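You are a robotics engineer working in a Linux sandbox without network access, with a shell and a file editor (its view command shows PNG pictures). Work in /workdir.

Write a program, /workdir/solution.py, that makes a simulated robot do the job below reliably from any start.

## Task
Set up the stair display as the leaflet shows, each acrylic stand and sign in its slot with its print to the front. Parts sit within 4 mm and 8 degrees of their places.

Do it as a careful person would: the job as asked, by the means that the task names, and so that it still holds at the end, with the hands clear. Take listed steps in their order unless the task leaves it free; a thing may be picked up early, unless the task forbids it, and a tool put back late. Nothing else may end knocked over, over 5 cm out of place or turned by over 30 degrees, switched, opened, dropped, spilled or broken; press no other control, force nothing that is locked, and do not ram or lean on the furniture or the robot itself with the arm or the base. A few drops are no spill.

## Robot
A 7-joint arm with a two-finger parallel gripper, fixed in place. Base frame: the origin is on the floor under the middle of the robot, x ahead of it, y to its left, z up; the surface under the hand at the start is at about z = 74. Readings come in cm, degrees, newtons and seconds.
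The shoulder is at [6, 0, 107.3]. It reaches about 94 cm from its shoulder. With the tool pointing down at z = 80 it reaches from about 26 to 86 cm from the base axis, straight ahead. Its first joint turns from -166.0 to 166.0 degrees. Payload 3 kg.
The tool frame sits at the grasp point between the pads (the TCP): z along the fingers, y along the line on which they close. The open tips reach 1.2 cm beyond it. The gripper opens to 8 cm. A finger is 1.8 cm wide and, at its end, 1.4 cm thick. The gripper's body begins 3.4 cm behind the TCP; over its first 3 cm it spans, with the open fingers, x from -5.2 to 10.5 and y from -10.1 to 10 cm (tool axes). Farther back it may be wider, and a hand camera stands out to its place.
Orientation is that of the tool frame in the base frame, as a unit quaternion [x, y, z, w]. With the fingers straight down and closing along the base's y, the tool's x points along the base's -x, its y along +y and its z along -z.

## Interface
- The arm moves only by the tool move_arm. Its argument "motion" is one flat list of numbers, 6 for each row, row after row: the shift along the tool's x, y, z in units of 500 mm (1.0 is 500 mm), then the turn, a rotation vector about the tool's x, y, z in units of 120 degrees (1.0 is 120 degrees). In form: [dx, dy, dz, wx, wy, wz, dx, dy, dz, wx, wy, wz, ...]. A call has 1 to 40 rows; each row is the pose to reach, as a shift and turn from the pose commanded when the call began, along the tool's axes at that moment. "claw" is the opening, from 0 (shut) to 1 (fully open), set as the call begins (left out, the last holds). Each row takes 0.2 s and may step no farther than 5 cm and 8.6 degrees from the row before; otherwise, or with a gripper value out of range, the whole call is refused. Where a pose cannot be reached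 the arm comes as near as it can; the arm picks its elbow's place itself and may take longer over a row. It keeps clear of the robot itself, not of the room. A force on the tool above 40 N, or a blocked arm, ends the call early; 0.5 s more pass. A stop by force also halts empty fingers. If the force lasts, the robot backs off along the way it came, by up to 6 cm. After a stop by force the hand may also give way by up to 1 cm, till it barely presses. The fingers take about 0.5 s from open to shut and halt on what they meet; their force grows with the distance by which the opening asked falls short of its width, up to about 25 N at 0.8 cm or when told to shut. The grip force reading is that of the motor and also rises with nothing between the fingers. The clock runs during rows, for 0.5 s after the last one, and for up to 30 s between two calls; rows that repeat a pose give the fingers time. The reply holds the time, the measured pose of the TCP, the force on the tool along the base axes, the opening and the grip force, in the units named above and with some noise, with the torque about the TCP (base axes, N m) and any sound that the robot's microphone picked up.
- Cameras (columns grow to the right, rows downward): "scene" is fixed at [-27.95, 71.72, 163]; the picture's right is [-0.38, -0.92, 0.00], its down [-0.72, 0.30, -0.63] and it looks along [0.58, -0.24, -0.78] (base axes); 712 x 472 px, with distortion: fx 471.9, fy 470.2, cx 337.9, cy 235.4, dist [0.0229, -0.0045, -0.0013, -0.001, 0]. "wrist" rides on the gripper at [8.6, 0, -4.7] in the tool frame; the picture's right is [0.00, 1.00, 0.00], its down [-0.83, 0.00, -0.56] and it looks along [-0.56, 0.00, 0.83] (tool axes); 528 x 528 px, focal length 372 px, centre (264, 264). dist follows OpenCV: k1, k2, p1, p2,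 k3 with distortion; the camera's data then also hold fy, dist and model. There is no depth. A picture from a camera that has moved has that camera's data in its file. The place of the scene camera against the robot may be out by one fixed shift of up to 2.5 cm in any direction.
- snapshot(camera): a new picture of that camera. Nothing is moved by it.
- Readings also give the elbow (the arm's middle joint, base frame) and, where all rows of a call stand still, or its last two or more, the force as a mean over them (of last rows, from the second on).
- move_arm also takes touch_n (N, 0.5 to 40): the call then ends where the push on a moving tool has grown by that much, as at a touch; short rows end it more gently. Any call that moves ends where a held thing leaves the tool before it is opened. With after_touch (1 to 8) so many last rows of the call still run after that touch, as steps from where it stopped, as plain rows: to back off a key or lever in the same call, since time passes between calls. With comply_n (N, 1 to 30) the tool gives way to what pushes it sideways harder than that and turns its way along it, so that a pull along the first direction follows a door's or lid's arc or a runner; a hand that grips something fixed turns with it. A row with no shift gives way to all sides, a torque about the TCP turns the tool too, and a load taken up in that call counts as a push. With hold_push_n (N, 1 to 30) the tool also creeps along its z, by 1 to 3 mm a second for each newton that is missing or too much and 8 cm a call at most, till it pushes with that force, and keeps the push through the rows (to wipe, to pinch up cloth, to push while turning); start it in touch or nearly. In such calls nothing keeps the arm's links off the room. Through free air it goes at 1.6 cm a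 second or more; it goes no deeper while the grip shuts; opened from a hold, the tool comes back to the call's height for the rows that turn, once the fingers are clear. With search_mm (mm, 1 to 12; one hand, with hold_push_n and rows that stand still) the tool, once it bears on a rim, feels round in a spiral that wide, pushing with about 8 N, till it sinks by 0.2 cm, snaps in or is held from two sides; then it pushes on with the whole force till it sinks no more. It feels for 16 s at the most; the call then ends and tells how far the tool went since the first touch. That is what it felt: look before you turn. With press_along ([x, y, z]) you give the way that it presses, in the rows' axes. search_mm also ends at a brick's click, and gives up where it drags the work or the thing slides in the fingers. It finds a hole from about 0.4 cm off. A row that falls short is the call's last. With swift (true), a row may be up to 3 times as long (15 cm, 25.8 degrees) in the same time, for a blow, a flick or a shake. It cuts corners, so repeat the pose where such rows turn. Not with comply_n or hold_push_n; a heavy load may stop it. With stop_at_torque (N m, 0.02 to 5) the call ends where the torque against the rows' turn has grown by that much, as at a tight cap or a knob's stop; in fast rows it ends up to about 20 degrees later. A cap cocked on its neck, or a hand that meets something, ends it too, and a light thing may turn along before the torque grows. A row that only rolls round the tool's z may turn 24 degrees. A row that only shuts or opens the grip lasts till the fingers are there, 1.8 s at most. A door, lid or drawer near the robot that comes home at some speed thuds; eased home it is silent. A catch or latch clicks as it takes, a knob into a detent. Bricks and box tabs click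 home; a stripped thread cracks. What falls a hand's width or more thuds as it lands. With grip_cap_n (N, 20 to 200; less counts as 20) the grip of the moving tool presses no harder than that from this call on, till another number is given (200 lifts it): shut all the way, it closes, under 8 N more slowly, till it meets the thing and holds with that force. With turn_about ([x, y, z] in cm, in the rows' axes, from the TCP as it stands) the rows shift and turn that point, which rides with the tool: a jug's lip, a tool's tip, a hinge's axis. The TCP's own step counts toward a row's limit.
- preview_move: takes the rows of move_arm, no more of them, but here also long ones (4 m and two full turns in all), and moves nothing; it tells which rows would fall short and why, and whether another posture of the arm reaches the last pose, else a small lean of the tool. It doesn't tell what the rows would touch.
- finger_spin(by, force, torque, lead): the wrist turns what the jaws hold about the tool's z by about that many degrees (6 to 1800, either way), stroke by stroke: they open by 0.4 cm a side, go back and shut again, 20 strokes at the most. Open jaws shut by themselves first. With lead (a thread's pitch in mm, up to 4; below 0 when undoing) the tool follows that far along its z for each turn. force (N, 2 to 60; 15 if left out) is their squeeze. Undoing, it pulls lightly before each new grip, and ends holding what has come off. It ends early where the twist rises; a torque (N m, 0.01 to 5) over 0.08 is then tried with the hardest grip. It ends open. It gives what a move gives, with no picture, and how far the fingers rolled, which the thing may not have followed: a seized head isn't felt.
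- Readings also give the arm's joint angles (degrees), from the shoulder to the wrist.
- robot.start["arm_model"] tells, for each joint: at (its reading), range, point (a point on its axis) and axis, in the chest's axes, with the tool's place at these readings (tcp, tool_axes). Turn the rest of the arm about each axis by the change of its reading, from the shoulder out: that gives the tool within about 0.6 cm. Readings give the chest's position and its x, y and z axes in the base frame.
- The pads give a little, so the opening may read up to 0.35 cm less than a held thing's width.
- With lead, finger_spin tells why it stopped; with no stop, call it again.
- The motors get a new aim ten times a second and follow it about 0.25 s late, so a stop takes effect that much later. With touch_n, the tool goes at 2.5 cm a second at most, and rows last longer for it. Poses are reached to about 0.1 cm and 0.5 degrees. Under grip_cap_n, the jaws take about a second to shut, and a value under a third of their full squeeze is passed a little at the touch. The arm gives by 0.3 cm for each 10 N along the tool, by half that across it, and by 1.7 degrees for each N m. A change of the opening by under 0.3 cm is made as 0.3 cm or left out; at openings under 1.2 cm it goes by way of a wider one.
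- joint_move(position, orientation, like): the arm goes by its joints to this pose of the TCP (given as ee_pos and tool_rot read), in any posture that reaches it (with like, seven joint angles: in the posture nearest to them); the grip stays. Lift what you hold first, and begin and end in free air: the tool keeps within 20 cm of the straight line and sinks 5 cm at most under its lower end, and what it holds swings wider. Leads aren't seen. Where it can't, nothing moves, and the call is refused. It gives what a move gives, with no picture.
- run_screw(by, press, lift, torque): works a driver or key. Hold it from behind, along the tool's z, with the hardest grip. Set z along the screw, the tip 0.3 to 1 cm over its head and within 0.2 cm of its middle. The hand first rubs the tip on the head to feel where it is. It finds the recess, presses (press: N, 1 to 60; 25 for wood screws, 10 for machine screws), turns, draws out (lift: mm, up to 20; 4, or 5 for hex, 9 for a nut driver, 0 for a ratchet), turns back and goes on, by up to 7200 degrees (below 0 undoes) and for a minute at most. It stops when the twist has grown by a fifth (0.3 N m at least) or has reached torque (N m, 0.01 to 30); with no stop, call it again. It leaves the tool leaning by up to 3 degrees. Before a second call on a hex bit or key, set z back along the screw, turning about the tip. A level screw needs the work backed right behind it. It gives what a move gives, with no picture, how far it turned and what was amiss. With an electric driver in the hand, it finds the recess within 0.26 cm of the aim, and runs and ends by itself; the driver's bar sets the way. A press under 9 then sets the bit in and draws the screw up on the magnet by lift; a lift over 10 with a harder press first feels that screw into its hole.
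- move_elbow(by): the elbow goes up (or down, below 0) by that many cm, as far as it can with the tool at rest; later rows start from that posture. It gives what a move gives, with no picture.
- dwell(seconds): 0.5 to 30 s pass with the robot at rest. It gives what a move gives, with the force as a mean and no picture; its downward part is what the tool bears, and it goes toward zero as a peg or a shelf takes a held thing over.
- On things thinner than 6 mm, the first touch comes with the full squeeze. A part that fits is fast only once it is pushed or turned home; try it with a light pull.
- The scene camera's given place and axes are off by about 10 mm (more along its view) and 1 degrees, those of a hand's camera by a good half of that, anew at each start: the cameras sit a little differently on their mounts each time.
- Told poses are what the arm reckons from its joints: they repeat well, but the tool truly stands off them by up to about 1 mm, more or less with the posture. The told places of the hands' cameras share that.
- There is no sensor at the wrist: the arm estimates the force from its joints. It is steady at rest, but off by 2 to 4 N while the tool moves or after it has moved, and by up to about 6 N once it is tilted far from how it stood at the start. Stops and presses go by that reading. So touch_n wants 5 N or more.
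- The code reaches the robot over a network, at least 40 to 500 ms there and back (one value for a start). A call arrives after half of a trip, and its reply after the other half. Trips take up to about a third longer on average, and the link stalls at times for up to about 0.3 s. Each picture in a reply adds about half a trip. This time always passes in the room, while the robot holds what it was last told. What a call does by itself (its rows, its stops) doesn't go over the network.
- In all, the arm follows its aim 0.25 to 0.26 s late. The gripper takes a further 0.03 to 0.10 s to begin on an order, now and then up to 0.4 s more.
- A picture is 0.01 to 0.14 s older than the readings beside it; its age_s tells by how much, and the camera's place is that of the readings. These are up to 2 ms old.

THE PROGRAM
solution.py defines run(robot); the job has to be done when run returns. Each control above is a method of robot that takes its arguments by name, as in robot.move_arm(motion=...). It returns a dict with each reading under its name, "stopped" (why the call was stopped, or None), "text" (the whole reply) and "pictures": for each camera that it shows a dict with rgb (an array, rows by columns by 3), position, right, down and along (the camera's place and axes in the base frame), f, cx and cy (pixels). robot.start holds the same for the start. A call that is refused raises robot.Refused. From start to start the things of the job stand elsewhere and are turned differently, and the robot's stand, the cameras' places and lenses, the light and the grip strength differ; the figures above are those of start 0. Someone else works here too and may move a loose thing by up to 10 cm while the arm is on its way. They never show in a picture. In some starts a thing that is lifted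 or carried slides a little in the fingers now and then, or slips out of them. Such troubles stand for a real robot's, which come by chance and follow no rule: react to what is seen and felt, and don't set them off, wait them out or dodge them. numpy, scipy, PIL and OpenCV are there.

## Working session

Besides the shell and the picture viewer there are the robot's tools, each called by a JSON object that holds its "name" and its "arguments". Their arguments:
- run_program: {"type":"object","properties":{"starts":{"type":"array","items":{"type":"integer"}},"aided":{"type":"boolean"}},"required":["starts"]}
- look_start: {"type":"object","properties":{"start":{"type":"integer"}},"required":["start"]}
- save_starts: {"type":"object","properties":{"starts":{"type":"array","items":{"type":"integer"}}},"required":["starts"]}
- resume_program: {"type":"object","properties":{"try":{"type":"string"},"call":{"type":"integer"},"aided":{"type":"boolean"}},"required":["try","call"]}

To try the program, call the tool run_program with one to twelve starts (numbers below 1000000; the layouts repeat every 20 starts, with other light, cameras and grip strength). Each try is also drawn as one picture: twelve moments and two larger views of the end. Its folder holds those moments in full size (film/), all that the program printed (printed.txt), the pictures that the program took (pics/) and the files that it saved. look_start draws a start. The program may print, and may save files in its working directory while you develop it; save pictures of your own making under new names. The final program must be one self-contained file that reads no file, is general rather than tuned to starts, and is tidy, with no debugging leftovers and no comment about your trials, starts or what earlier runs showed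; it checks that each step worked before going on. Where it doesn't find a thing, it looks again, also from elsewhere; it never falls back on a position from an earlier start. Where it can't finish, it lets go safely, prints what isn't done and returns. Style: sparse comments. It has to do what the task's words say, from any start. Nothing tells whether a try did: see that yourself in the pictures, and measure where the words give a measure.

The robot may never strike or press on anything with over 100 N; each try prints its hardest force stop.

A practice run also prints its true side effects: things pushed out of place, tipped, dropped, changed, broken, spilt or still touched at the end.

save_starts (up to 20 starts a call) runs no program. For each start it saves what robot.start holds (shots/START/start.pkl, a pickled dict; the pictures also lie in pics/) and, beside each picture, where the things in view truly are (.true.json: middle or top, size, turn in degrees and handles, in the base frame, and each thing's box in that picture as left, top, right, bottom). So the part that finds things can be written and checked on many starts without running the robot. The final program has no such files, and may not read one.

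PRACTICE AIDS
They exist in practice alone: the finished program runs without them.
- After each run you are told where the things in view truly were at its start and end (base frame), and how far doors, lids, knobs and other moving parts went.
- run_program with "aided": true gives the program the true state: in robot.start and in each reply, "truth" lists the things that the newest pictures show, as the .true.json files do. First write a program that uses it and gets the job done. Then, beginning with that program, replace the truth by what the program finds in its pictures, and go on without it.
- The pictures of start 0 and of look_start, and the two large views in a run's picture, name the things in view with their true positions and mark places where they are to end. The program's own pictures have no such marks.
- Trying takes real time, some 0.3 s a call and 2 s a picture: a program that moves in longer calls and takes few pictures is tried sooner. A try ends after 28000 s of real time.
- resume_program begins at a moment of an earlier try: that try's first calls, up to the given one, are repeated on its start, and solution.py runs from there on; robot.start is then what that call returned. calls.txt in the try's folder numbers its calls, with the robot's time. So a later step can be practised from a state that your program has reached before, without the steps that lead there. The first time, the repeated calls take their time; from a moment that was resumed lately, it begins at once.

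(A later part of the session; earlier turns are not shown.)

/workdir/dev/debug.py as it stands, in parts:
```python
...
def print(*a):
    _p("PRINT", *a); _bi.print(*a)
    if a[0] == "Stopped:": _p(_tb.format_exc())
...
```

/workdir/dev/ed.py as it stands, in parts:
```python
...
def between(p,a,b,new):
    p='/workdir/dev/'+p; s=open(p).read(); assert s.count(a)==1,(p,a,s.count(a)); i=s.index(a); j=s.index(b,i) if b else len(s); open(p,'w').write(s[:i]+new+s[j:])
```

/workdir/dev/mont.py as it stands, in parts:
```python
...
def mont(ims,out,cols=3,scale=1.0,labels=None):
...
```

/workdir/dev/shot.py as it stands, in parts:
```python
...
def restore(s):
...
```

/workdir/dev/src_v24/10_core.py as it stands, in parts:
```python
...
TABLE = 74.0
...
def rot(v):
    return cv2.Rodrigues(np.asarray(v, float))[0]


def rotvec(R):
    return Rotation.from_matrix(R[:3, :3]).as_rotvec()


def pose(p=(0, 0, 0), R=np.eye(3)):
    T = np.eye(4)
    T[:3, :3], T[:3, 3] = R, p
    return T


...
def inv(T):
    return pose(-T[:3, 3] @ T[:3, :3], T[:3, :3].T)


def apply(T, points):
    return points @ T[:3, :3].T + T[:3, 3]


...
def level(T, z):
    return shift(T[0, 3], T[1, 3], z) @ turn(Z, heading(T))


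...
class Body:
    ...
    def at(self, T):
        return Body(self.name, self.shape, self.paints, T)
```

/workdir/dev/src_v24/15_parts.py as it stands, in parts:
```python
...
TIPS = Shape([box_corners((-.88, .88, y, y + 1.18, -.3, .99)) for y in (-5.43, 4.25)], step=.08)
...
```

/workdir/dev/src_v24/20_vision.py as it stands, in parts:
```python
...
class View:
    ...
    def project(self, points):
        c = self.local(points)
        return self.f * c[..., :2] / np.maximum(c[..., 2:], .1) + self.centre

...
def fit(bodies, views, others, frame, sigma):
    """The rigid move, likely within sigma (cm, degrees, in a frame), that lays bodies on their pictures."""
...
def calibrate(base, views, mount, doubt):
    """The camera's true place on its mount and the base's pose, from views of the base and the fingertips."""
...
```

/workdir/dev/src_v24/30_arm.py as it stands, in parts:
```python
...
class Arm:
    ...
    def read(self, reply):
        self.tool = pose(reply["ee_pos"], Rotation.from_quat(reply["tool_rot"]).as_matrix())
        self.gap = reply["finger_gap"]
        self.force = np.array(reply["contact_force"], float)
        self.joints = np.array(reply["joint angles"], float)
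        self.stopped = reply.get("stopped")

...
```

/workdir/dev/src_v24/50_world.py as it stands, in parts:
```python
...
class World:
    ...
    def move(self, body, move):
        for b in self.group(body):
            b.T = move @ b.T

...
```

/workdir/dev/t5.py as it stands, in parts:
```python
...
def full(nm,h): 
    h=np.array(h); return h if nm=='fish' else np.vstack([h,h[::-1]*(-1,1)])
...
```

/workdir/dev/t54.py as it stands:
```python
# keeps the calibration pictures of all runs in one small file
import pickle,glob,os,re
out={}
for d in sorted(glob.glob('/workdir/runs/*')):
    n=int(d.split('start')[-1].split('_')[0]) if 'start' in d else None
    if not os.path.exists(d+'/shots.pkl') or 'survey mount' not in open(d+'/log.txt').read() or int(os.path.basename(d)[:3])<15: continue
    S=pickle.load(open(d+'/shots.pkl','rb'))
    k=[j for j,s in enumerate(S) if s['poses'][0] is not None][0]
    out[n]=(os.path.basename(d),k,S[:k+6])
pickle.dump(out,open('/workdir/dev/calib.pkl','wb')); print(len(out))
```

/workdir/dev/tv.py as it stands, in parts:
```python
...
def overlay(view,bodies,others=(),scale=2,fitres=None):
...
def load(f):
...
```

View /workdir/v/b.png

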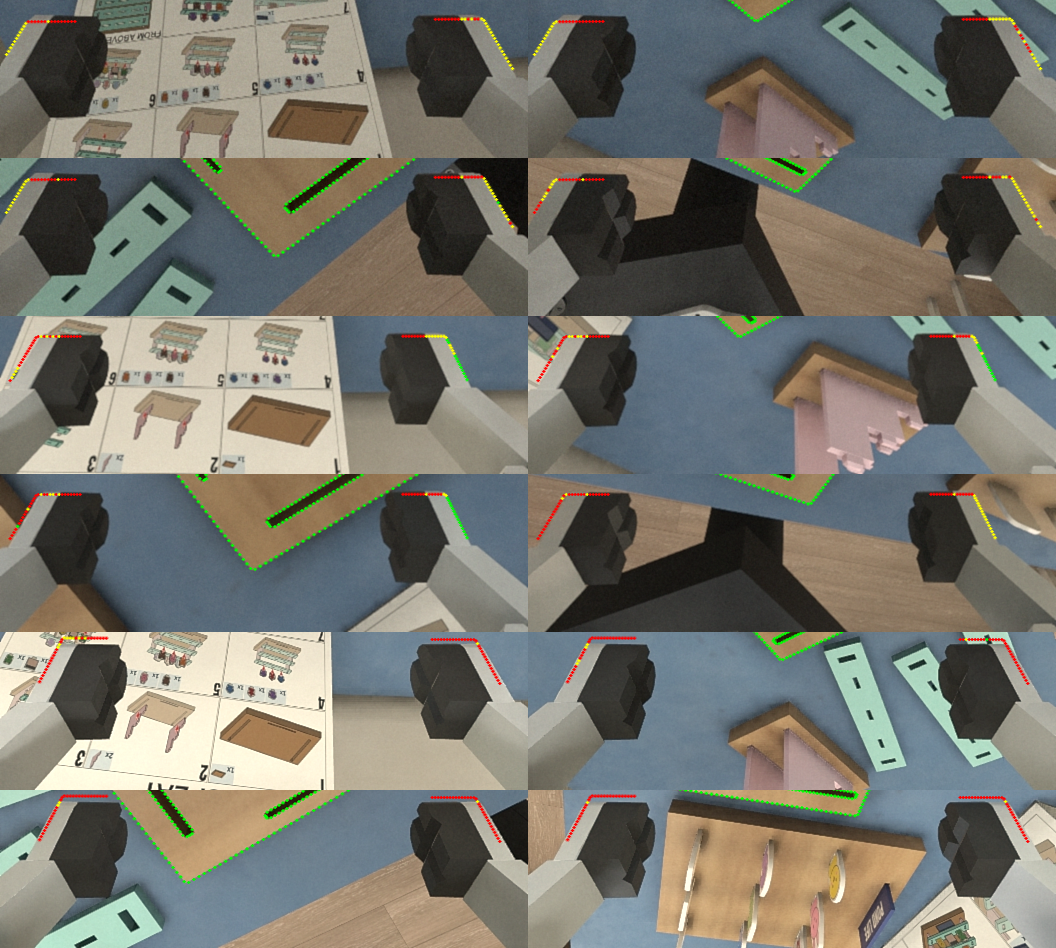

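```bash
cd /workdir && sed -i "s/if not os.path.exists(d+'\/shots.pkl') or/if not os.path.exists(d+'\/shots.pkl') or not os.path.exists(d+'\/log.txt') or/" dev/t54.py && python3 dev/t54.py; ls -la dev/calib.pkl; cat > dev/t55.py <<'E'
exec(open('/workdir/dev/shot.py').read())
C=pickle.load(open('/workdir/dev/calib.pkl','rb'))
ims=[]
for n in sorted(C)[-40:]:
    run,k,S=C[n]; s=S[k+4]; m=s['mount']
    V=[restore(dict(u,mount=m,balance=s['balance']))[0] for u in S[:k+4]]
    qs=[];Ds=[]
    for v in V:
        v.hand=[]; tips=Body("tips",TIPS,("black","white"),v.tool)
        g=fit([tips],[v],[],v.tool,np.array([.4,.4,.4,.7,.7,.7])); qs.append(g.quality); Ds.append((inv(v.tool)@g.move@v.tool)[:3,3])
    print(run,k,round(s['poses'][0][2,3]-76.2,2),np.round(qs,2),np.median(Ds,0).round(2))
    if n in (835,801,829,836):
        im=overlay(v,[tips.at(g.move@v.tool)],scale=3); ims.append(np.hstack([im[1100:1500,:450],im[1100:1500,-450:]]))
mont(ims,'/workdir/v/a.png',2,.6,[0,1,2,3])
E
python3 dev/t55.py
```

```text
83
-rw-r--r-- 1 agent agent 313416151 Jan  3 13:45 dev/calib.pkl
031_start800 4 -0.05 [0.26 0.36 0.39 0.47 0.45 0.5  0.43 0.48] [ 0.04 -0.04  0.02]
032_start801 4 -0.24 [0.38 0.47 0.39 0.37 0.43 0.42 0.38 0.44] [-0.03 -0.    0.17]
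032_start802 4 0.06 [0.35 0.53 0.4  0.47 0.45 0.48 0.43 0.49] [ 0.04  0.03 -0.09]
031_start803 4 0.03 [0.31 0.41 0.47 0.46 0.46 0.48 0.36 0.47] [-0.03 -0.06 -0.05]
031_start804 4 0.01 [0.46 0.47 0.39 0.46 0.48 0.43 0.43 0.44] [ 0.02 -0.01  0.03]
032_start805 4 -0.23 [0.29 0.39 0.41 0.42 0.37 0.5  0.34 0.45] [-0.05  0.03  0.13]
031_start806 4 0.0 [0.3  0.47 0.38 0.46 0.39 0.43 0.41 0.46] [ 0.1  -0.01 -0.01]
032_start807 4 -0.09 [0.3  0.42 0.43 0.42 0.36 0.32 0.34 0.32] [-0.16 -0.4   0.17]
031_start808 4 0.08 [0.45 0.37 0.41 0.46 0.41 0.52 0.34 0.35] [ 0.01 -0.07 -0.04]
031_start809 4 0.03 [0.32 0.36 0.36 0.46 0.45 0.51 0.4  0.36] [ 0.03 -0.02 -0.06]
033_start810 4 0.03 [0.4  0.42 0.38 0.44 0.39 0.44 0.39 0.35] [ 0.03  0.02 -0.05]
033_start811 4 -0.01 [0.33 0.46 0.37 0.38 0.44 0.46 0.3  0.4 ] [-0.01 -0.03 -0.03]
033_start812 4 0.0 [0.33 0.48 0.4  0.47 0.4  0.4  0.37 0.42] [-0.02 -0.04 -0.02]
033_start813 4 -0.03 [0.36 0.37 0.41 0.49 0.36 0.52 0.39 0.41] [ 0.02  0.01 -0.03]
033_start814 4 0.09 [0.4  0.44 0.37 0.41 0.45 0.51 0.43 0.4 ] [-0.03  0.01 -0.04]
033_start815 4 0.01 [0.26 0.44 0.38 0.47 0.37 0.51 0.41 0.56] [ 0.03 -0.   -0.02]
035_start816 4 -0.0 [0.43 0.37 0.43 0.46 0.5  0.48 0.33 0.44] [ 0.01 -0.03 -0.  ]
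035_start817 4 -0.01 [0.33 0.39 0.52 0.39 0.3  0.52 0.4  0.41] [-0.01 -0.01 -0.06]
035_start818 4 -0.02 [0.39 0.55 0.44 0.41 0.42 0.49 0.46 0.48] [-0.    0.01 -0.01]
035_start819 4 -0.01 [0.3  0.32 0.43 0.35 0.4  0.51 0.36 0.52] [ 0.   -0.01  0.12]
035_start820 4 0.03 [0.33 0.41 0.44 0.46 0.42 0.43 0.34 0.47] [-0.02 -0.02 -0.07]
035_start821 4 0.01 [0.34 0.38 0.4  0.48 0.42 0.52 0.41 0.4 ] [ 0.02 -0.   -0.06]
037_start822 4 0.01 [0.32 0.44 0.48 0.5  0.49 0.54 0.42 0.46] [ 0.03  0.   -0.05]
037_start823 4 -0.04 [0.3  0.52 0.37 0.46 0.48 0.49 0.35 0.51] [-0.04 -0.04  0.02]
037_start824 4 0.0 [0.35 0.42 0.46 0.34 0.51 0.48 0.4  0.51] [ 0.04 -0.    0.08]
037_start825 4 -0.05 [0.33 0.47 0.39 0.4  0.42 0.42 0.35 0.45] [ 0.03 -0.   -0.04]
037_start826 4 0.01 [0.35 0.48 0.41 0.44 0.41 0.43 0.48 0.46] [ 0.    0.01 -0.1 ]
037_start827 4 -0.02 [0.34 0.41 0.44 0.43 0.47 0.53 0.41 0.37] [ 0.   -0.02 -0.05]
038_start828 4 -0.07 [0.33 0.44 0.39 0.38 0.39 0.39 0.39 0.38] [-0.01  0.02  0.06]
038_start829 4 0.36 [0.45 0.41 0.42 0.45 0.42 0.42 0.37 0.49] [-0.25  0.01  0.02]
038_start830 4 -0.1 [0.31 0.4  0.41 0.48 0.4  0.5  0.43 0.41] [-0.01  0.    0.06]
038_start831 4 0.0 [0.32 0.48 0.45 0.41 0.51 0.44 0.35 0.42] [ 0.    0.02 -0.02]
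038_start832 4 -0.02 [0.31 0.46 0.35 0.46 0.38 0.37 0.38 0.41] [ 0.02 -0.   -0.03]
038_start833 4 0.0 [0.31 0.42 0.45 0.37 0.39 0.44 0.39 0.42] [0.04 0.04 0.01]
042_start834 4 -0.0 [0.36 0.44 0.34 0.35 0.36 0.51 0.37 0.41] [ 0.02 -0.01 -0.02]
042_start835 4 -0.39 [0.35 0.29 0.44 0.38 0.39 0.44 0.38 0.36] [ 0.08 -0.18  0.29]
042_start836 4 -0.0 [0.44 0.35 0.44 0.45 0.47 0.52 0.38 0.47] [ 0.03 -0.02 -0.1 ]
042_start837 4 -0.03 [0.34 0.32 0.51 0.31 0.33 0.52 0.37 0.45] [ 0.01  0.   -0.03]
042_start838 4 -0.02 [0.35 0.5  0.4  0.39 0.38 0.46 0.42 0.54] [ 0.   -0.04 -0.  ]
042_start839 4 -0.09 [0.3  0.51 0.44 0.42 0.37 0.5  0.43 0.49] [-0.05 -0.03 -0.02]
```

View /workdir/v/a.png

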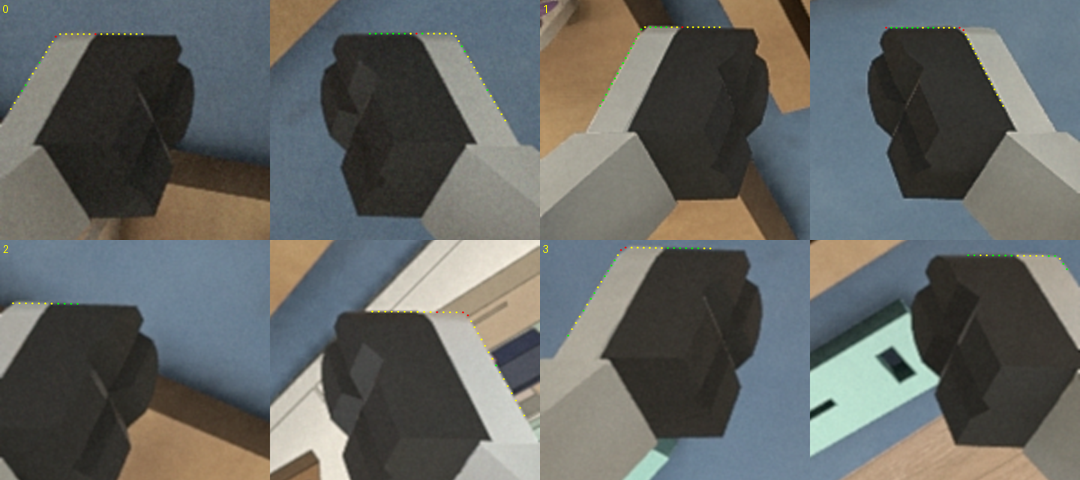

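```bash
cd /workdir && cat > dev/t56.py <<'E'
exec(open('/workdir/dev/shot.py').read())
C=pickle.load(open('/workdir/dev/calib.pkl','rb'))
def calib(base, views, mount, doubt, tips_w, zs):
    of_base, of_tips = [], []
    for v in views:
        v.camera = v.told @ mount
        found = fit([base], [v], [], base.T, doubt * np.array([.8, .8, .8, 1, 1, 1.5]))
        of_base += found.matches if found.quality > .45 else []
        if tips_w:
            bare = copy.copy(v)
            bare.hand = []
            tips = Body("tips", TIPS, ("black", "white"), v.tool)
            found = fit([tips], [bare], [], v.tool, np.array([.07, .07, .07, .15, .15, .15]))
            of_tips += [(v, *m[1:]) for m in found.matches if found.quality > .3]
    start = level(base.T, TABLE + 2.2)
    def residuals(x):
        T = start @ pose(x[6:9], rot(x[9] * Z))
        out = [x[:3] / .7, x[3:6] / .012, x[6:] / (5, 5, zs, 1)]
        for v in views:
            v.camera = v.told @ pose(x[:3], rot(x[3:6]))
        for matches, weight in ((of_base, .2), (of_tips, tips_w)):
            for v, points, normals, offsets, quality, frame in matches:
                points = apply((T if matches is of_base else v.tool) @ inv(frame), points)
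                out.append(((v.project(points) * normals).sum(1) - offsets) * quality * weight)
        return np.concatenate(out)
    x = np.r_[mount[:3, 3], rotvec(mount), np.zeros(4)]
    for scale in (1, .2):
        x = least_squares(residuals, x, loss="soft_l1", f_scale=scale, x_scale="jac").x
    residuals(x)
    return pose(x[:3], rot(x[3:6])), start @ pose(x[6:9], rot(x[9] * Z)), len(of_tips)
def tipoff(V):
    Ds=[]
    for v in V:
        b=copy.copy(v); b.hand=[]; tips=Body("tips",TIPS,("black","white"),v.tool)
        g=fit([tips],[b],[],v.tool,np.array([.12,.08,.12,.01,.01,.01])); Ds.append((inv(v.tool)@g.move@v.tool)[:3,3])
    return np.median(Ds,0)
rows=[]
for n in sorted(C)[int(sys.argv[1])::2]:
    run,k,S=C[n]; s=S[k+4]; m=S[k]['mount']
    V=[restore(dict(u,mount=m,balance=s['balance']))[0] for u in S[:k+4]]
    base=restore(S[k])[1].base
    for d in (1,.25): m,base.T,_=calib(base,V,m,d,0,.0001)
    a=tipoff(V)
    m2,T2,c=calib(base,V,m,.25,.6,.08); b=tipoff(V)
    t=[t for u in S for t in u['truth'] or [] if 'base' in t['name']]
    e=lambda T:(T[:2,3]-t[0]['centre'][:2]) if t else np.full(2,np.nan)
    rows.append(np.r_[a,e(base.T),T2[2,3]-76.2,b,e(T2),c])
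    if abs(rows[-1][:-1][np.isfinite(rows[-1][:-1])]).max()>.13: print(run,rows[-1].round(2),flush=True)
R=np.array(rows); np.set_printoptions(linewidth=200,suppress=True)
print('mean',np.nanmean(R,0).round(3)); print('std ',np.nanstd(R,0).round(3)); print('max ',np.nanmax(abs(R),0).round(2), R[:,-1].min())
E
export OMP_NUM_THREADS=1; (python3 dev/t56.py 0 > /tmp/a0 2>&1 & python3 dev/t56.py 1 > /tmp/a1 2>&1; wait); cat /tmp/a0 /tmp/a1
```

```text
026_start702 [ 0.08 -0.01 -0.03  0.02 -0.16 -0.06  0.01 -0.   -0.    0.02 -0.17  7.  ]
032_start801 [ 0.03 -0.03 -0.08  0.13  0.01 -0.07  0.   -0.   -0.01  0.13  0.    8.  ]
mean [ 0.013 -0.012 -0.03   0.019 -0.015 -0.032 -0.    -0.     0.     0.02  -0.017  7.69 ]
std  [0.026 0.027 0.049 0.048 0.057 0.049 0.006 0.004 0.005 0.048 0.058 0.511]
max  [0.08 0.06 0.1  0.13 0.16 0.1  0.03 0.02 0.02 0.13 0.17 8.  ] 6.0
018_start62 [-0.01 -0.01 -0.04  0.15 -0.09 -0.08  0.   -0.   -0.    0.14 -0.09  8.  ]
033_start810 [ 0.02  0.01 -0.02 -0.07  0.14 -0.02  0.    0.   -0.   -0.08  0.14  8.  ]
mean [ 0.019 -0.    -0.03  -0.006 -0.003 -0.032  0.002 -0.    -0.001 -0.006 -0.003  7.854]
std  [0.027 0.025 0.04  0.055 0.063 0.044 0.002 0.003 0.002 0.056 0.064 0.353]
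max  [0.09 0.06 0.12 0.15 0.14 0.12 0.01 0.01 0.01 0.14 0.14 8.  ] 7.0
```

```bash
cd /workdir/dev && cat > /tmp/e.py <<'E'
exec(open('ed.py').read())
between('src/20_vision.py','def calibrate(','    start = level(base.T, TABLE + 2.2)','''def calibrate(base, views, mount, doubt, tips_too=False):
    """The camera's true place on its mount and the base's pose, from views of the base and the fingertips."""
    of_base, of_tips = [], []
    for v in views:
        v.camera = v.told @ mount
        found = fit([base], [v], [], base.T, doubt * np.array([.8, .8, .8, 1, 1, 1.5]))
        of_base += found.matches if found.quality > .45 else []
        if tips_too:
            bare = copy.copy(v)
            bare.hand = []
            tips = Body("tips", TIPS, ("black", "white"), v.tool)
            found = fit([tips], [bare], [], v.tool, np.array([.07, .07, .07, .15, .15, .15]))
            of_tips += [(v, *m[1:]) for m in found.matches if found.quality > .3]
''')
E
cat ed.py; grep -n "slipped" ../runs/042_start834/log.txt; sed -n '/LETGO name plate/,/the base is not where/p' ../runs/042_start834/log.txt | grep -v "fit \(tray\|rack\)" | cut -c1-250 | head -90
```

```text
def sub(p,a,b):
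    p='/workdir/dev/'+p; s=open(p).read(); assert s.count(a)==1,(p,a,s.count(a)); open(p,'w').write(s.replace(a,b))
def between(p,a,b,new):
    p='/workdir/dev/'+p; s=open(p).read(); assert s.count(a)==1,(p,a,s.count(a)); i=s.index(a); j=s.index(b,i) if b else len(s); open(p,'w').write(s[:i]+new+s[j:])
280:[380 720s p103] PRINT name plate: the name plate slipped out of the fingers
[321 574s p85] PRINT LETGO name plate [ 30. -67.  80.] 3/20
[323 577s p85] PRINT name plate: let go
[324 578s p85] SEARCH name plate [ 34.2 -61.8  80.7]
[330 588s p88]   fit base+14 v3 q0.78/0.93 n996 [-0.04  0.02 -0.03] [-0.  0. -0.]
[330 588s p88] pose_from name plate [ 31.58 -68.27  76.26] [-3.000e-01 -1.000e-01 -1.418e+02] 0.64
[334 602s p90]   faces name plate 2 [1.0, 1.0]
[334 602s p90] pose_from name plate [ 31.58 -68.28  76.28] [  -0.7    0.6 -141.8] 0.62
[334 602s p90] found name plate [ 31.58 -68.28  76.32] [  -0.    -0.  -141.8] None [{'name': 'name plate', 'centre': [31.6, -68.3, 76.3], 'size': [10.0, 0.5, 4.0], 'yaw': -142.0, 'tilt': 90, 'foot_top_z': [76.0, 76.5]}]
[334 602s p90] INSPECT
[336 616s p91]   fit base+14 v1 q0.76/0.92 n1466 [-0.02 -0.03 -0.01] [-0. -0. -0.]
[338 620s p92]   fit base+14 v2 q0.74/0.92 n2954 [-0.02 -0.04 -0.01] [ 0. -0. -0.]
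[338 620s p92]   fit side panel+0 v2 q0.54/0.57 n81 [-0.02 -0.   -0.  ] [-0.2 -0.  -0. ]
[338 620s p92]   fit side panel+0 v2 q0.50/0.50 n62 [-0.    0.   -0.01] [0.  0.1 0. ]
[338 620s p92]   fit shelf+0 v2 q0.64/0.64 n491 [-0.   -0.    0.03] [ 0.1 -0.1 -0. ]
[338 620s p92]   fit shelf+0 v2 q0.64/0.63 n489 [-0.03 -0.05  0.03] [ 0.1 -0.1 -0.1]
[338 620s p92]   fit shelf+0 v2 q0.60/0.59 n494 [-0.    0.03  0.01] [-0.1  0.2 -0.1]
[338 620s p92]   fit cloud+0 v2 q0.75/0.74 n145 [ 0.01 -0.02 -0.02] [0.5 0.  0.1]
[338 620s p92]   fit star+0 v2 q0.76/0.72 n150 [ 0.02 -0.01  0.02] [ 0.3 -0.2 -0. ]
[338 620s p92]   fit fish+0 v2 q0.74/0.72 n177 [ 0.02 -0.02  0.02] [ 0.3 -0.4 -0.1]
[338 620s p92]   fit cat+0 v2 q0.75/0.74 n165 [-0.06 -0.03 -0.02] [ 0.5 -0.4  0. ]
[338 620s p92]   fit rabbit+0 v2 q0.80/0.79 n164 [-0.01 -0.01  0.  ] [ 0.  -0.1  0.1]
[338 620s p92]   fit bear+0 v2 q0.73/0.71 n182 [-0.   -0.01  0.01] [0.7 0.1 0.1]
[338 620s p92]   fit frog+0 v2 q0.78/0.77 n151 [0.01 0.02 0.01] [-0. -0. -0.]
[338 620s p92]   fit price+0 v2 q0.79/0.77 n207 [0.02 0.01 0.02] [-0.  -0.1 -0.2]
[338 620s p92]   fit bird+0 v2 q0.73/0.72 n150 [ 0.03 -0.    0.02] [-0.1  0.1  0.1]
[339 620s p92] STEP name plate c39.6 w4.0 tcp[-4.1  2.   1.3] tilt48/42 -> front False rel0.0/0 up0 
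[341 635s p93]   fit name plate+0 v1 q0.62/0.65 n115 [-0.01 -0.01 -0.01] [-0.  -0.   0.1]
[347 643s p94]   held truth-est [0.02 0.08 0.  ] tilt 90
[347 643s p94]   held name plate True q0.61 n98 [-0.02 -0.01  0.  ] [ 0.2 -0.  -0.1]
[347 643s p94]   picked gap 3.89 q [-55.  54.  -3.  83. -59.  56. -55.]
[349 647s p95]   held truth-est [0.   0.07 0.04] tilt 90
[349 647s p95]   held name plate True q0.73 n99 [ 0.01 -0.   -0.03] [0.1 0.1 0. ]
[349 647s p95]   fit base+14 v1 q0.68/0.41 n595 [0.07 0.05 0.03] [-0.  -0.   0.1]
[352 651s p96]   held truth-est [-0.04  0.05  0.04] tilt 90
[352 651s p96]   held name plate True q0.71 n99 [ 0. -0.  0.] [ 0.1 -0.2  0. ]
[352 651s p96]   fit base+14 v1 q0.71/0.91 n447 [-0.   -0.02  0.01] [-0.  -0.  -0.1]
[354 654s p96]   stop: stopped in row 7: the force on the tool changed by as much a [] [42.08, -45.68, 85.27] [2.0, -1.1, 2.9] 3.89
[355 656s p96]   stop: stopped in row 4: the force on the tool changed by as much a [] [42.06, -45.71, 85.27] [2.0, -0.4, 2.4] 3.89
[355 656s p96]   insert False left 1.43 of - off [-0.94  0.04] [ 2.  -0.4  2.4]
[359 659s p97]   held truth-est [-0.03 -0.   -0.03] tilt 90
[359 659s p97]   held name plate True q0.75 n99 [-0. -0. -0.] [ 0.  -0.1  0. ]
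[359 659s p97]   fit base+14 v1 q0.70/0.91 n457 [-0.   -0.02  0.  ] [-0. -0.  0.]
[361 664s p97]   insert True left 0.02 of - off [-0.01 -0.05] [0.  0.9 3.9]
[364 667s p98]   fit base+15 v1 q0.63/0.77 n890 [0.04 0.03 0.01] [-0.   0.   0.1]
[364 667s p98]   fit name plate+0 v1 q0.62/0.69 n107 [-0.01  0.01  0.03] [0.3 0.2 0. ]
[372 694s p102]   faces name plate 0 [0.0, 1.0, 0.0, 1.0]
[373 694s p102] STEP name plate c30.0 w0.5 tcp[-4.2  3.6  0. ] tilt55/35 -> tray False rel0.0/0 up0 
[375 707s p103]   fit base+15 v1 q0.69/0.87 n795 [-0.04 -0.04 -0.03] [ 0.   0.  -0.1]
[375 707s p103]   fit name plate+0 v1 q0.71/0.67 n42 [-0.01 -0.01  0.  ] [ 0.1 -0.1  0. ]
[379 716s p103]   picked gap 0.62 q [-50.  69.   5.  43. -11. 123.  -6.]
[380 720s p103]   stop: stopped in row 18: the held thing left the tool; the command [] [31.64, -63.98, 83.3] [0.2, -0.4, 2.8] 0.0
[380 720s p103] PRINT name plate: the name plate slipped out of the fingers
[381 722s p103] SEARCH name plate [ 34.9 -61.9  81. ]
[387 732s p106]   fit base+14 v3 q0.04/0.03 n418 [-0.   -0.01 -0.  ] [ 0. -0.  0.]
[387 732s p106] pose_from name plate [ 37.5  -56.33  79.78] [ 108.2   33.1 -107.8] 0.6
[399 766s p112]   faces name plate 2 [0.0, 0.0, 0.0, 1.0, 0.0, 1.0]
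[399 766s p112] pose_from name plate [ 37.54 -56.33  79.77] [ 108.4   32.9 -108. ] 0.35
[406 790s p115]   fit base+14 v3 q0.04/0.04 n827 [-0.   -0.01 -0.  ] [ 0. -0.  0.]
[406 790s p115] pose_from name plate False 0.25
[412 808s p118]   fit base+14 v3 q0.05/0.05 n1746 [-0.02  0.01  0.  ] [-0. -0. -0.]
[412 808s p118] pose_from name plate [ 37.45 -56.33  79.79] [ 107.3   33.6 -107.9] 0.51
[420 836s p122]   faces name plate 2 [0.0, 1.0, 0.0, 1.0]
[420 836s p122] pose_from name plate [ 37.49 -56.33  79.77] [ 107.8   33.  -108.1] 0.47
[420 836s p122] found name plate [ 37.49 -56.33  79.77] [ 107.8   33.  -108.1] None [{'name': 'name plate', 'centre': [37.5, -56.3, 79.8], 'size': [10.0, 0.5, 4.0], 'yaw': -67.0, 'tilt': 90, 'foot_top_z': [74.8, 84.8]}]
[420 836s p122] INSPECT
[422 842s p123]   fit base+14 v1 q0.03/0.02 n1466 [-0.  0. -0.] [ 0.  0. -0.]
[422 842s p123]   fit base+14 v1 q0.04/0.04 n1465 [ 0.11 -0.59  0.  ] [ 0.  -0.  -0.2]
[424 844s p124] detect base False
[426 849s p125] detect base False
[428 855s p126] detect base False
[428 855s p126] PRINT the base is not where it was
```

```bash
cd /workdir && grep -h "STEP name plate" runs/03*/log.txt runs/04*/log.txt | sed 's/^\[[^]]*\] //; s/ c[0-9.]* / /' | sort | uniq -c | sort -rn | head -50; cat dev/src/40_grasp.py
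```

```text
     44 STEP name plate w0.5 tcp[0. 4. 0.] tilt0/7 -> front True rel0.8/7 up0 
      3 STEP name plate w4.0 tcp[ 4.1  2.  -1.3] tilt48/42 -> tray False rel0.0/0 up0 
      2 STEP name plate w4.0 tcp[-3.7  2.  -1.3] tilt35/35 -> None False rel0.0/0 up0 
      2 STEP name plate w0.5 tcp[3.8 3.  0. ] tilt55/35 -> tray False rel0.0/0 up0 
      2 STEP name plate w0.5 tcp[0.  3.8 0. ] tilt0/0 -> front True rel0.0/0 up0 
      2 STEP name plate w0.5 tcp[0.  3.5 0. ] tilt0/0 -> front True rel0.0/0 up0 
      2 STEP name plate w0.5 tcp[-0.6  4.3  0. ] tilt16/17 -> front True rel0.8/7 up0 
      2 STEP name plate w0.5 tcp[-0.2  3.8  0. ] tilt7/7 -> front True rel0.0/0 up0 
      1 STEP name plate w4.0 tcp[-4.1  2.  -1.3] tilt48/42 -> tray False rel0.0/0 up0 
      1 STEP name plate w4.0 tcp[-4.1  2.   1.3] tilt48/42 -> front False rel0.0/0 up0 
      1 STEP name plate w4.0 tcp[-0.   2.  -1.2] tilt15/15 -> None False rel0.0/0 up2 
      1 STEP name plate w4.0 tcp[-0.   2.  -1.1] tilt5/0 -> None False rel0.0/0 up0 rough
      1 STEP name plate w4.0 tcp[ 4.1  2.  -1.3] tilt48/42 -> front False rel0.0/0 up0 
      1 STEP name plate w4.0 tcp[ 0.3  2.  -1.3] tilt48/42 -> front False rel0.0/0 up0 
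      1 STEP name plate w4.0 tcp[ 0.  2. -1.] tilt0/0 -> None False rel0.0/0 up0 
      1 STEP name plate w4.0 tcp[ 0.   2.  -1.2] tilt15/15 -> None False rel0.0/0 up0 
      1 STEP name plate w0.5 tcp[4.6 3.6 0. ] tilt45/45 -> front True rel0.0/0 up0 
      1 STEP name plate w0.5 tcp[0.2 3.8 0. ] tilt7/7 -> front True rel0.0/0 up0 
      1 STEP name plate w0.5 tcp[-4.2  3.6  0. ] tilt55/35 -> tray False rel0.0/0 up0 
      1 STEP name plate w0.5 tcp[-4.2  3.6  0. ] tilt55/35 -> front True rel0.8/0 up0 
      1 STEP name plate w0.5 tcp[-0.6  4.1  0. ] tilt16/15 -> front True rel0.0/0 up0 
      1 STEP name plate w0.5 tcp[-0.3  4.3  0. ] tilt7/10 -> front True rel0.8/7 up0 
      1 STEP name plate w0.5 tcp[-0.2  3.5  0. ] tilt7/7 -> front True rel0.0/0 up0 


# ---------------------------------------------------------------- the hand and its grips

def finger_boxes(gap):
    g = gap / 2
    return [(-.9, .9, g, g + 1.45, -.7, 1.2), (-1, 1, g, g + 2, -1.6, -.7), (-1.05, 1.05, g, g + 2.6, -3.4, -1.6)]


def hand_boxes(gap):
    """The hand's half with y above zero: fingers, palm, motor, camera, its stalk and the wrist."""
    return np.array(finger_boxes(gap) + [
        (-1.8, 1.8, -9.6, 9.6, -4.8, -3.35), (-2.3, 2.3, -10, 10, -12, -4.8), (-4.2, 0, -1.8, 1.8, -9, -3.65),
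        (-5.3, 0, -1.8, 1.8, -9, -4.35), (6.7, 10.6, -1.8, 1.8, -7.4, -3.35), (0, 9, -1.2, 1.2, -11, -5.5),
        (-5, 5, -5, 5, -30, -10)]).reshape(-1, 3, 2)


def hand_points(gap):
    points = np.vstack([np.stack(np.meshgrid(*[np.linspace(a, b, int((b - a) / 2.5) + 2) for a, b in box]), -1)
                        .reshape(-1, 3) for box in hand_boxes(gap)])
    return np.vstack([points, points * (1, -1, 1)])


CAMERA = np.array([8.6, 0, -4.7])
FINGER = Shape([box_corners(b) for b in finger_boxes(0)], step=1.0)


def forearm_balls(tools):
    wrist, way = posture(tools)[3:]
    return np.stack([wrist - way * d for d in (0, 9, 18)], 1)


def clearance(tools, gaps, points, support=TABLE):
    """Room between hand poses and points, up to 1 cm. Fingertips may come down to the support's height."""
    room = np.ones(len(tools))
    for i, (T, gap, balls) in enumerate(zip(tools, gaps, forearm_balls(tools))):
        boxes = hand_boxes(gap)
        middle, half = boxes.mean(2), (boxes[..., 1] - boxes[..., 0]) / 2
        lowest = T[2, 3] + middle @ (T[2, 0], -abs(T[2, 1]), T[2, 2]) - half @ abs(T[2, :3])
        if lowest[0] < TABLE - .1:
            room[i] = 0
            continue
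        room[i] = min(1, lowest[1:].min() - TABLE, balls[:, 2].min() - 7 - TABLE)
        near = points[points[:, 2] > min(lowest.min(), balls[:, 2].min() - 7) - 1]
        if len(near) and room[i] > 0:
            if balls[:, 2].min() - 8 < near[:, 2].max():
                room[i] = min(room[i], np.sqrt(((near[::4, None] - balls) ** 2).sum(2).min()) - 7)
            p = (near - T[:3, 3]) @ T[:3, :3]
            p[:, 1] = abs(p[:, 1])
            keep = (p[:, 2] < 2.2) & (p[:, 1] < 11) & (p[:, 0] > -6.3) & (p[:, 0] < 11.6)
            d = np.linalg.norm(np.maximum(abs(p[keep, None] - middle) - half, 0), axis=2)
            d[(near[keep, 2] < support + .12) & (lowest[0] > support - .1), 0] = 1
            room[i] = min(room[i], d.min(initial=1))
    return room


Grip = namedtuple("Grip", "tool width cost flat rough", defaults=[False])


def pinch(tcp, way, across, width, cost, flat=False):
    return [Grip(pose(tcp, np.array([np.cross(y, way), y, way]).T), width, cost, flat) for y in (across, -across)]


def face_grips(shape, centre, angles, overlaps, cost=0.0):
    """Grips on the two faces, coming in over the outline toward a point of it."""
    grips = []
    for angle in angles:
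        way = rot(np.radians(angle) * Z) @ -Y
        rim = shape.entry(centre - 30 * way, way[None])[0] - 30
        for overlap in overlaps if np.isfinite(rim) else ():
            grips += pinch(centre + way * (rim + overlap - 1.2), way, Z, shape.high[2] - shape.low[2],
                           cost + (max(2.2 - overlap, 0) / .8) ** 2 + (angle / 60) ** 2 * (abs(angle) < 60))
    return grips


def edge_grips(site, width, tilts, depths, cost):
    """Grips across an upright part's width, with the site that far behind the fingertips."""
    ways = [rot(np.radians(tilt) * X) @ -Y for tilt in tilts]
    return [g for way in ways for depth in depths
            for g in pinch(site + way * (depth - 1.2), way, X, width, cost + (max(1.3 - depth, 0) / .7) ** 2)]


def flat_grips(shape, site, across, width, tilts, cost, sides=(1, -1), lift=.07):
    """Grips across a part that lies on a face, with the fingertips just off what it lies on."""
    pad = np.mgrid[-.88:.89:.11, -.6:1.21:.1].reshape(2, -1).T
    half, along = (shape.high[2] - shape.low[2]) / 2, np.cross(across, Z)
    grips = []
    for side, tilt in itertools.product(sides, tilts):
        way = rot(np.radians(tilt) * across) @ (-side * Z)
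        points = pad @ np.array([np.cross(across, way), way])
        height = side * points[:, 2] - (side * points[:, 2]).min() + lift
        touching = points[height < 2 * half].mean(0)
        rise = lift - half - (side * points[:, 2]).min()
        grips += pinch(site - along * (touching @ along) + side * rise * Z, way, across, width, cost, True)
    return grips


def slanted_grips(shape, site, across, width):
    """Grips across a part that leans, with the fingertips just above its lower edge."""
    thickness, grips = shape.high[2] - shape.low[2], []
    for side, roll, tilt in itertools.product((1, -1), np.radians(both(8, 16, 24, 30)), both(0, 25)):
        R = rot(roll * np.cross(across, Z))
        way, drop = R @ rot(np.radians(tilt) * across) @ (-side * Z), width * abs(np.sin(roll))
        tips = site - side * R[:, 2] * ((drop + thickness * np.cos(roll)) / 2 - .1 - abs(tilt) / 70)
        if drop < 2.1 and width > 3:
            grips += pinch(tips - 1.2 * way, way, R @ across, width * np.cos(roll) + thickness * abs(np.sin(roll)), 1 + drop)
    return grips


def rough_grips(shape, centres, spans):
    """Grips from all round, good enough to get a part out of an awkward place. A span is a site, an axis and a width."""
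    grips = [g for c in centres for g in face_grips(shape, np.array(c, float), range(-180, 180, 15), (1.0, 1.6, 2.2))]
    for site, across, width in spans:
        grips += flat_grips(shape, np.array(site, float), across, width, range(-55, 56, 10), .5)
        for angle, depth in itertools.product(range(0, 360, 12), (.7, 1.3)):
            way = rot(np.radians(angle) * across) @ Z
            grips += pinch(site + way * (depth - 1.2), way, across, width, 1.6 - depth)
        grips += slanted_grips(shape, np.array(site, float), across, width)
    return [g._replace(rough=True, cost=g.cost + np.linalg.norm(g.tool[:3, 3] - shape.middle) / 3) for g in grips]


def diagonals(shape):
    """Spans across a small flat shape, slantwise, whose two ends the pads can hold."""
    spans = []
    for angle in (20, 40, 60, 120, 140, 160):
        axis = rot(np.radians(angle) * Z) @ X
        ends = shape.corners[np.argsort(shape.corners @ axis)[[0, -1]]] * (1, 1, 0)
        if np.linalg.norm(np.cross(ends[1] - ends[0], axis)) < 1.2:
            spans.append((ends.mean(0), axis, (ends[1] - ends[0]) @ axis))
    return spans


def both(*angles):
    return sorted({a * s for a in angles for s in (1, -1)})


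def stand_grips(shape):
    right, left = (shape.corners[shape.corners[:, 0] * s > (shape.corners[:, 0] * s).max() - .03] for s in (1, -1))
    shorter = min((right, left), key=lambda side: np.ptp(side[:, 1]))
    site = np.array([shape.middle[0], shorter[:, 1].mean(), 0])
    width = shape.high[0] - shape.low[0]
    depths = (.6, .95, 1.3)
    if np.ptp(shorter[:, 1]) > 2:
        site[1], depths = shorter[:, 1].max(), (1.1, 1.4, 1.8, 2.3)
    grips = face_grips(shape, 3.6 * Y, both(0, 15, 30, 45, 75), (1.0, 1.25, 1.5, 1.8, 2.2, 2.7))
    grips += edge_grips(site, width, both(0, 8, 15, 24, 35, 45), depths, 1.0)
    site[1] = min(site[1], 4.35)
    grips += flat_grips(shape, site, X, width, both(0, 15, 25, 35, 40, 45, 50), 1.5)
    spans = [(site, X, width), (shape.middle * Y, Y, shape.high[1]), (.05 * Y, X, 2), *diagonals(shape)]
    return grips + rough_grips(shape, [3.3 * Y], spans)


LYING = both(0, 15, 25, 35, 42, 48)
GRIPS = {shape: stand_grips(shape) for shape in STANDS.values()}
# Held by its faces, a panel pivots in the fingers at a light touch.
GRIPS[PANEL] = (edge_grips(np.array([5.2, 10.2, 0]), 5.2, both(0, 10, 20, 27, 34, 41, 48), (1.6, 2.0, 2.4), 0)
                + face_grips(PANEL, np.array([5.2, 8, 0]), both(0, 15, 30, 45), (2.4, 3.2, 3.9), 2.0)
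                + face_grips(PANEL, np.array([0, 4, 0]), (0, 15, 30, 45), (1.8, 2.6), 1.5)
                + flat_grips(PANEL, np.array([5.2, 8.7, 0]), X, 5.2, LYING, 1.5)
                + flat_grips(PANEL, np.array([0, 3.8, 0]), Y, 7.6, both(0, 20), 2.5)
                + flat_grips(PANEL, np.array([-5.2, 2.0, 0]), Y, 4.0, both(0, 20), 3.0)
                + rough_grips(PANEL, [(5.2, 8, 0), (5.2, 2.5, 0), (0, 3, 0), (-5.2, 1.5, 0)],
                              [((5.2, 8.7, 0), X, 5.2), ((-.2, 3.8, 0), Y, 7.6), ((-5.4, 2, 0), Y, 4)]
                              + [((x - .2, h + .9, 0), X, 2) for x, h in STEPS[1:]]))
# With the camera close to it, a shelf would hide everything else.
GRIPS[SHELF] = [g._replace(cost=g.cost + (max(7 - abs(apply(g.tool, CAMERA)[2] + .5), 0) / 1.8) ** 2)
                for x in (0, -3.2, 3.2, -7, 7)
                for g in flat_grips(SHELF, np.array([x, 0, -.5]), Y, 4.4, both(0, 12, 18, 25, 38), (x / 4) ** 2, lift=.14)]
GRIPS[SHELF] += [g for s in (1, -1) for tilt in both(0, 25) for way in [rot(np.radians(tilt) * Z) @ (s * Y)]
                 for g in pinch(np.array([3.2, -1.4 * s, -.5]), way, Z, 1.0, 2.0)]
GRIPS[SHELF] += rough_grips(SHELF, [(-9, 0, -.5), (9, 0, -.5)], [((x, 0, -.5), Y, 4.4) for x in (-11, -7, -3, 3, 7, 11)])
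GRIPS[PLATE] = (face_grips(PLATE, 2 * Y, both(0, 7, 15, 180), (.9, 1.05, 1.2, 1.4, 1.7, 2.2))
                + [g for x in (-1, 1) for g in face_grips(PLATE, np.array([3.2 * x, 2.2, 0]),
                                                          [-x * a for a in (0, 35, 45, 55, 90)], (1.2, 1.7, 2.4), 1)]
                + [g for x in (-3.8, 0, 3.8) for g in flat_grips(PLATE, np.array([x, 2, 0]), Y, 4.0, LYING, 1.5)]
                + rough_grips(PLATE, [(x, 2, 0) for x in (-3, 0, 3)], [((x, 2, 0), Y, 4) for x in (-4.2, 0, 4.2)]))
```

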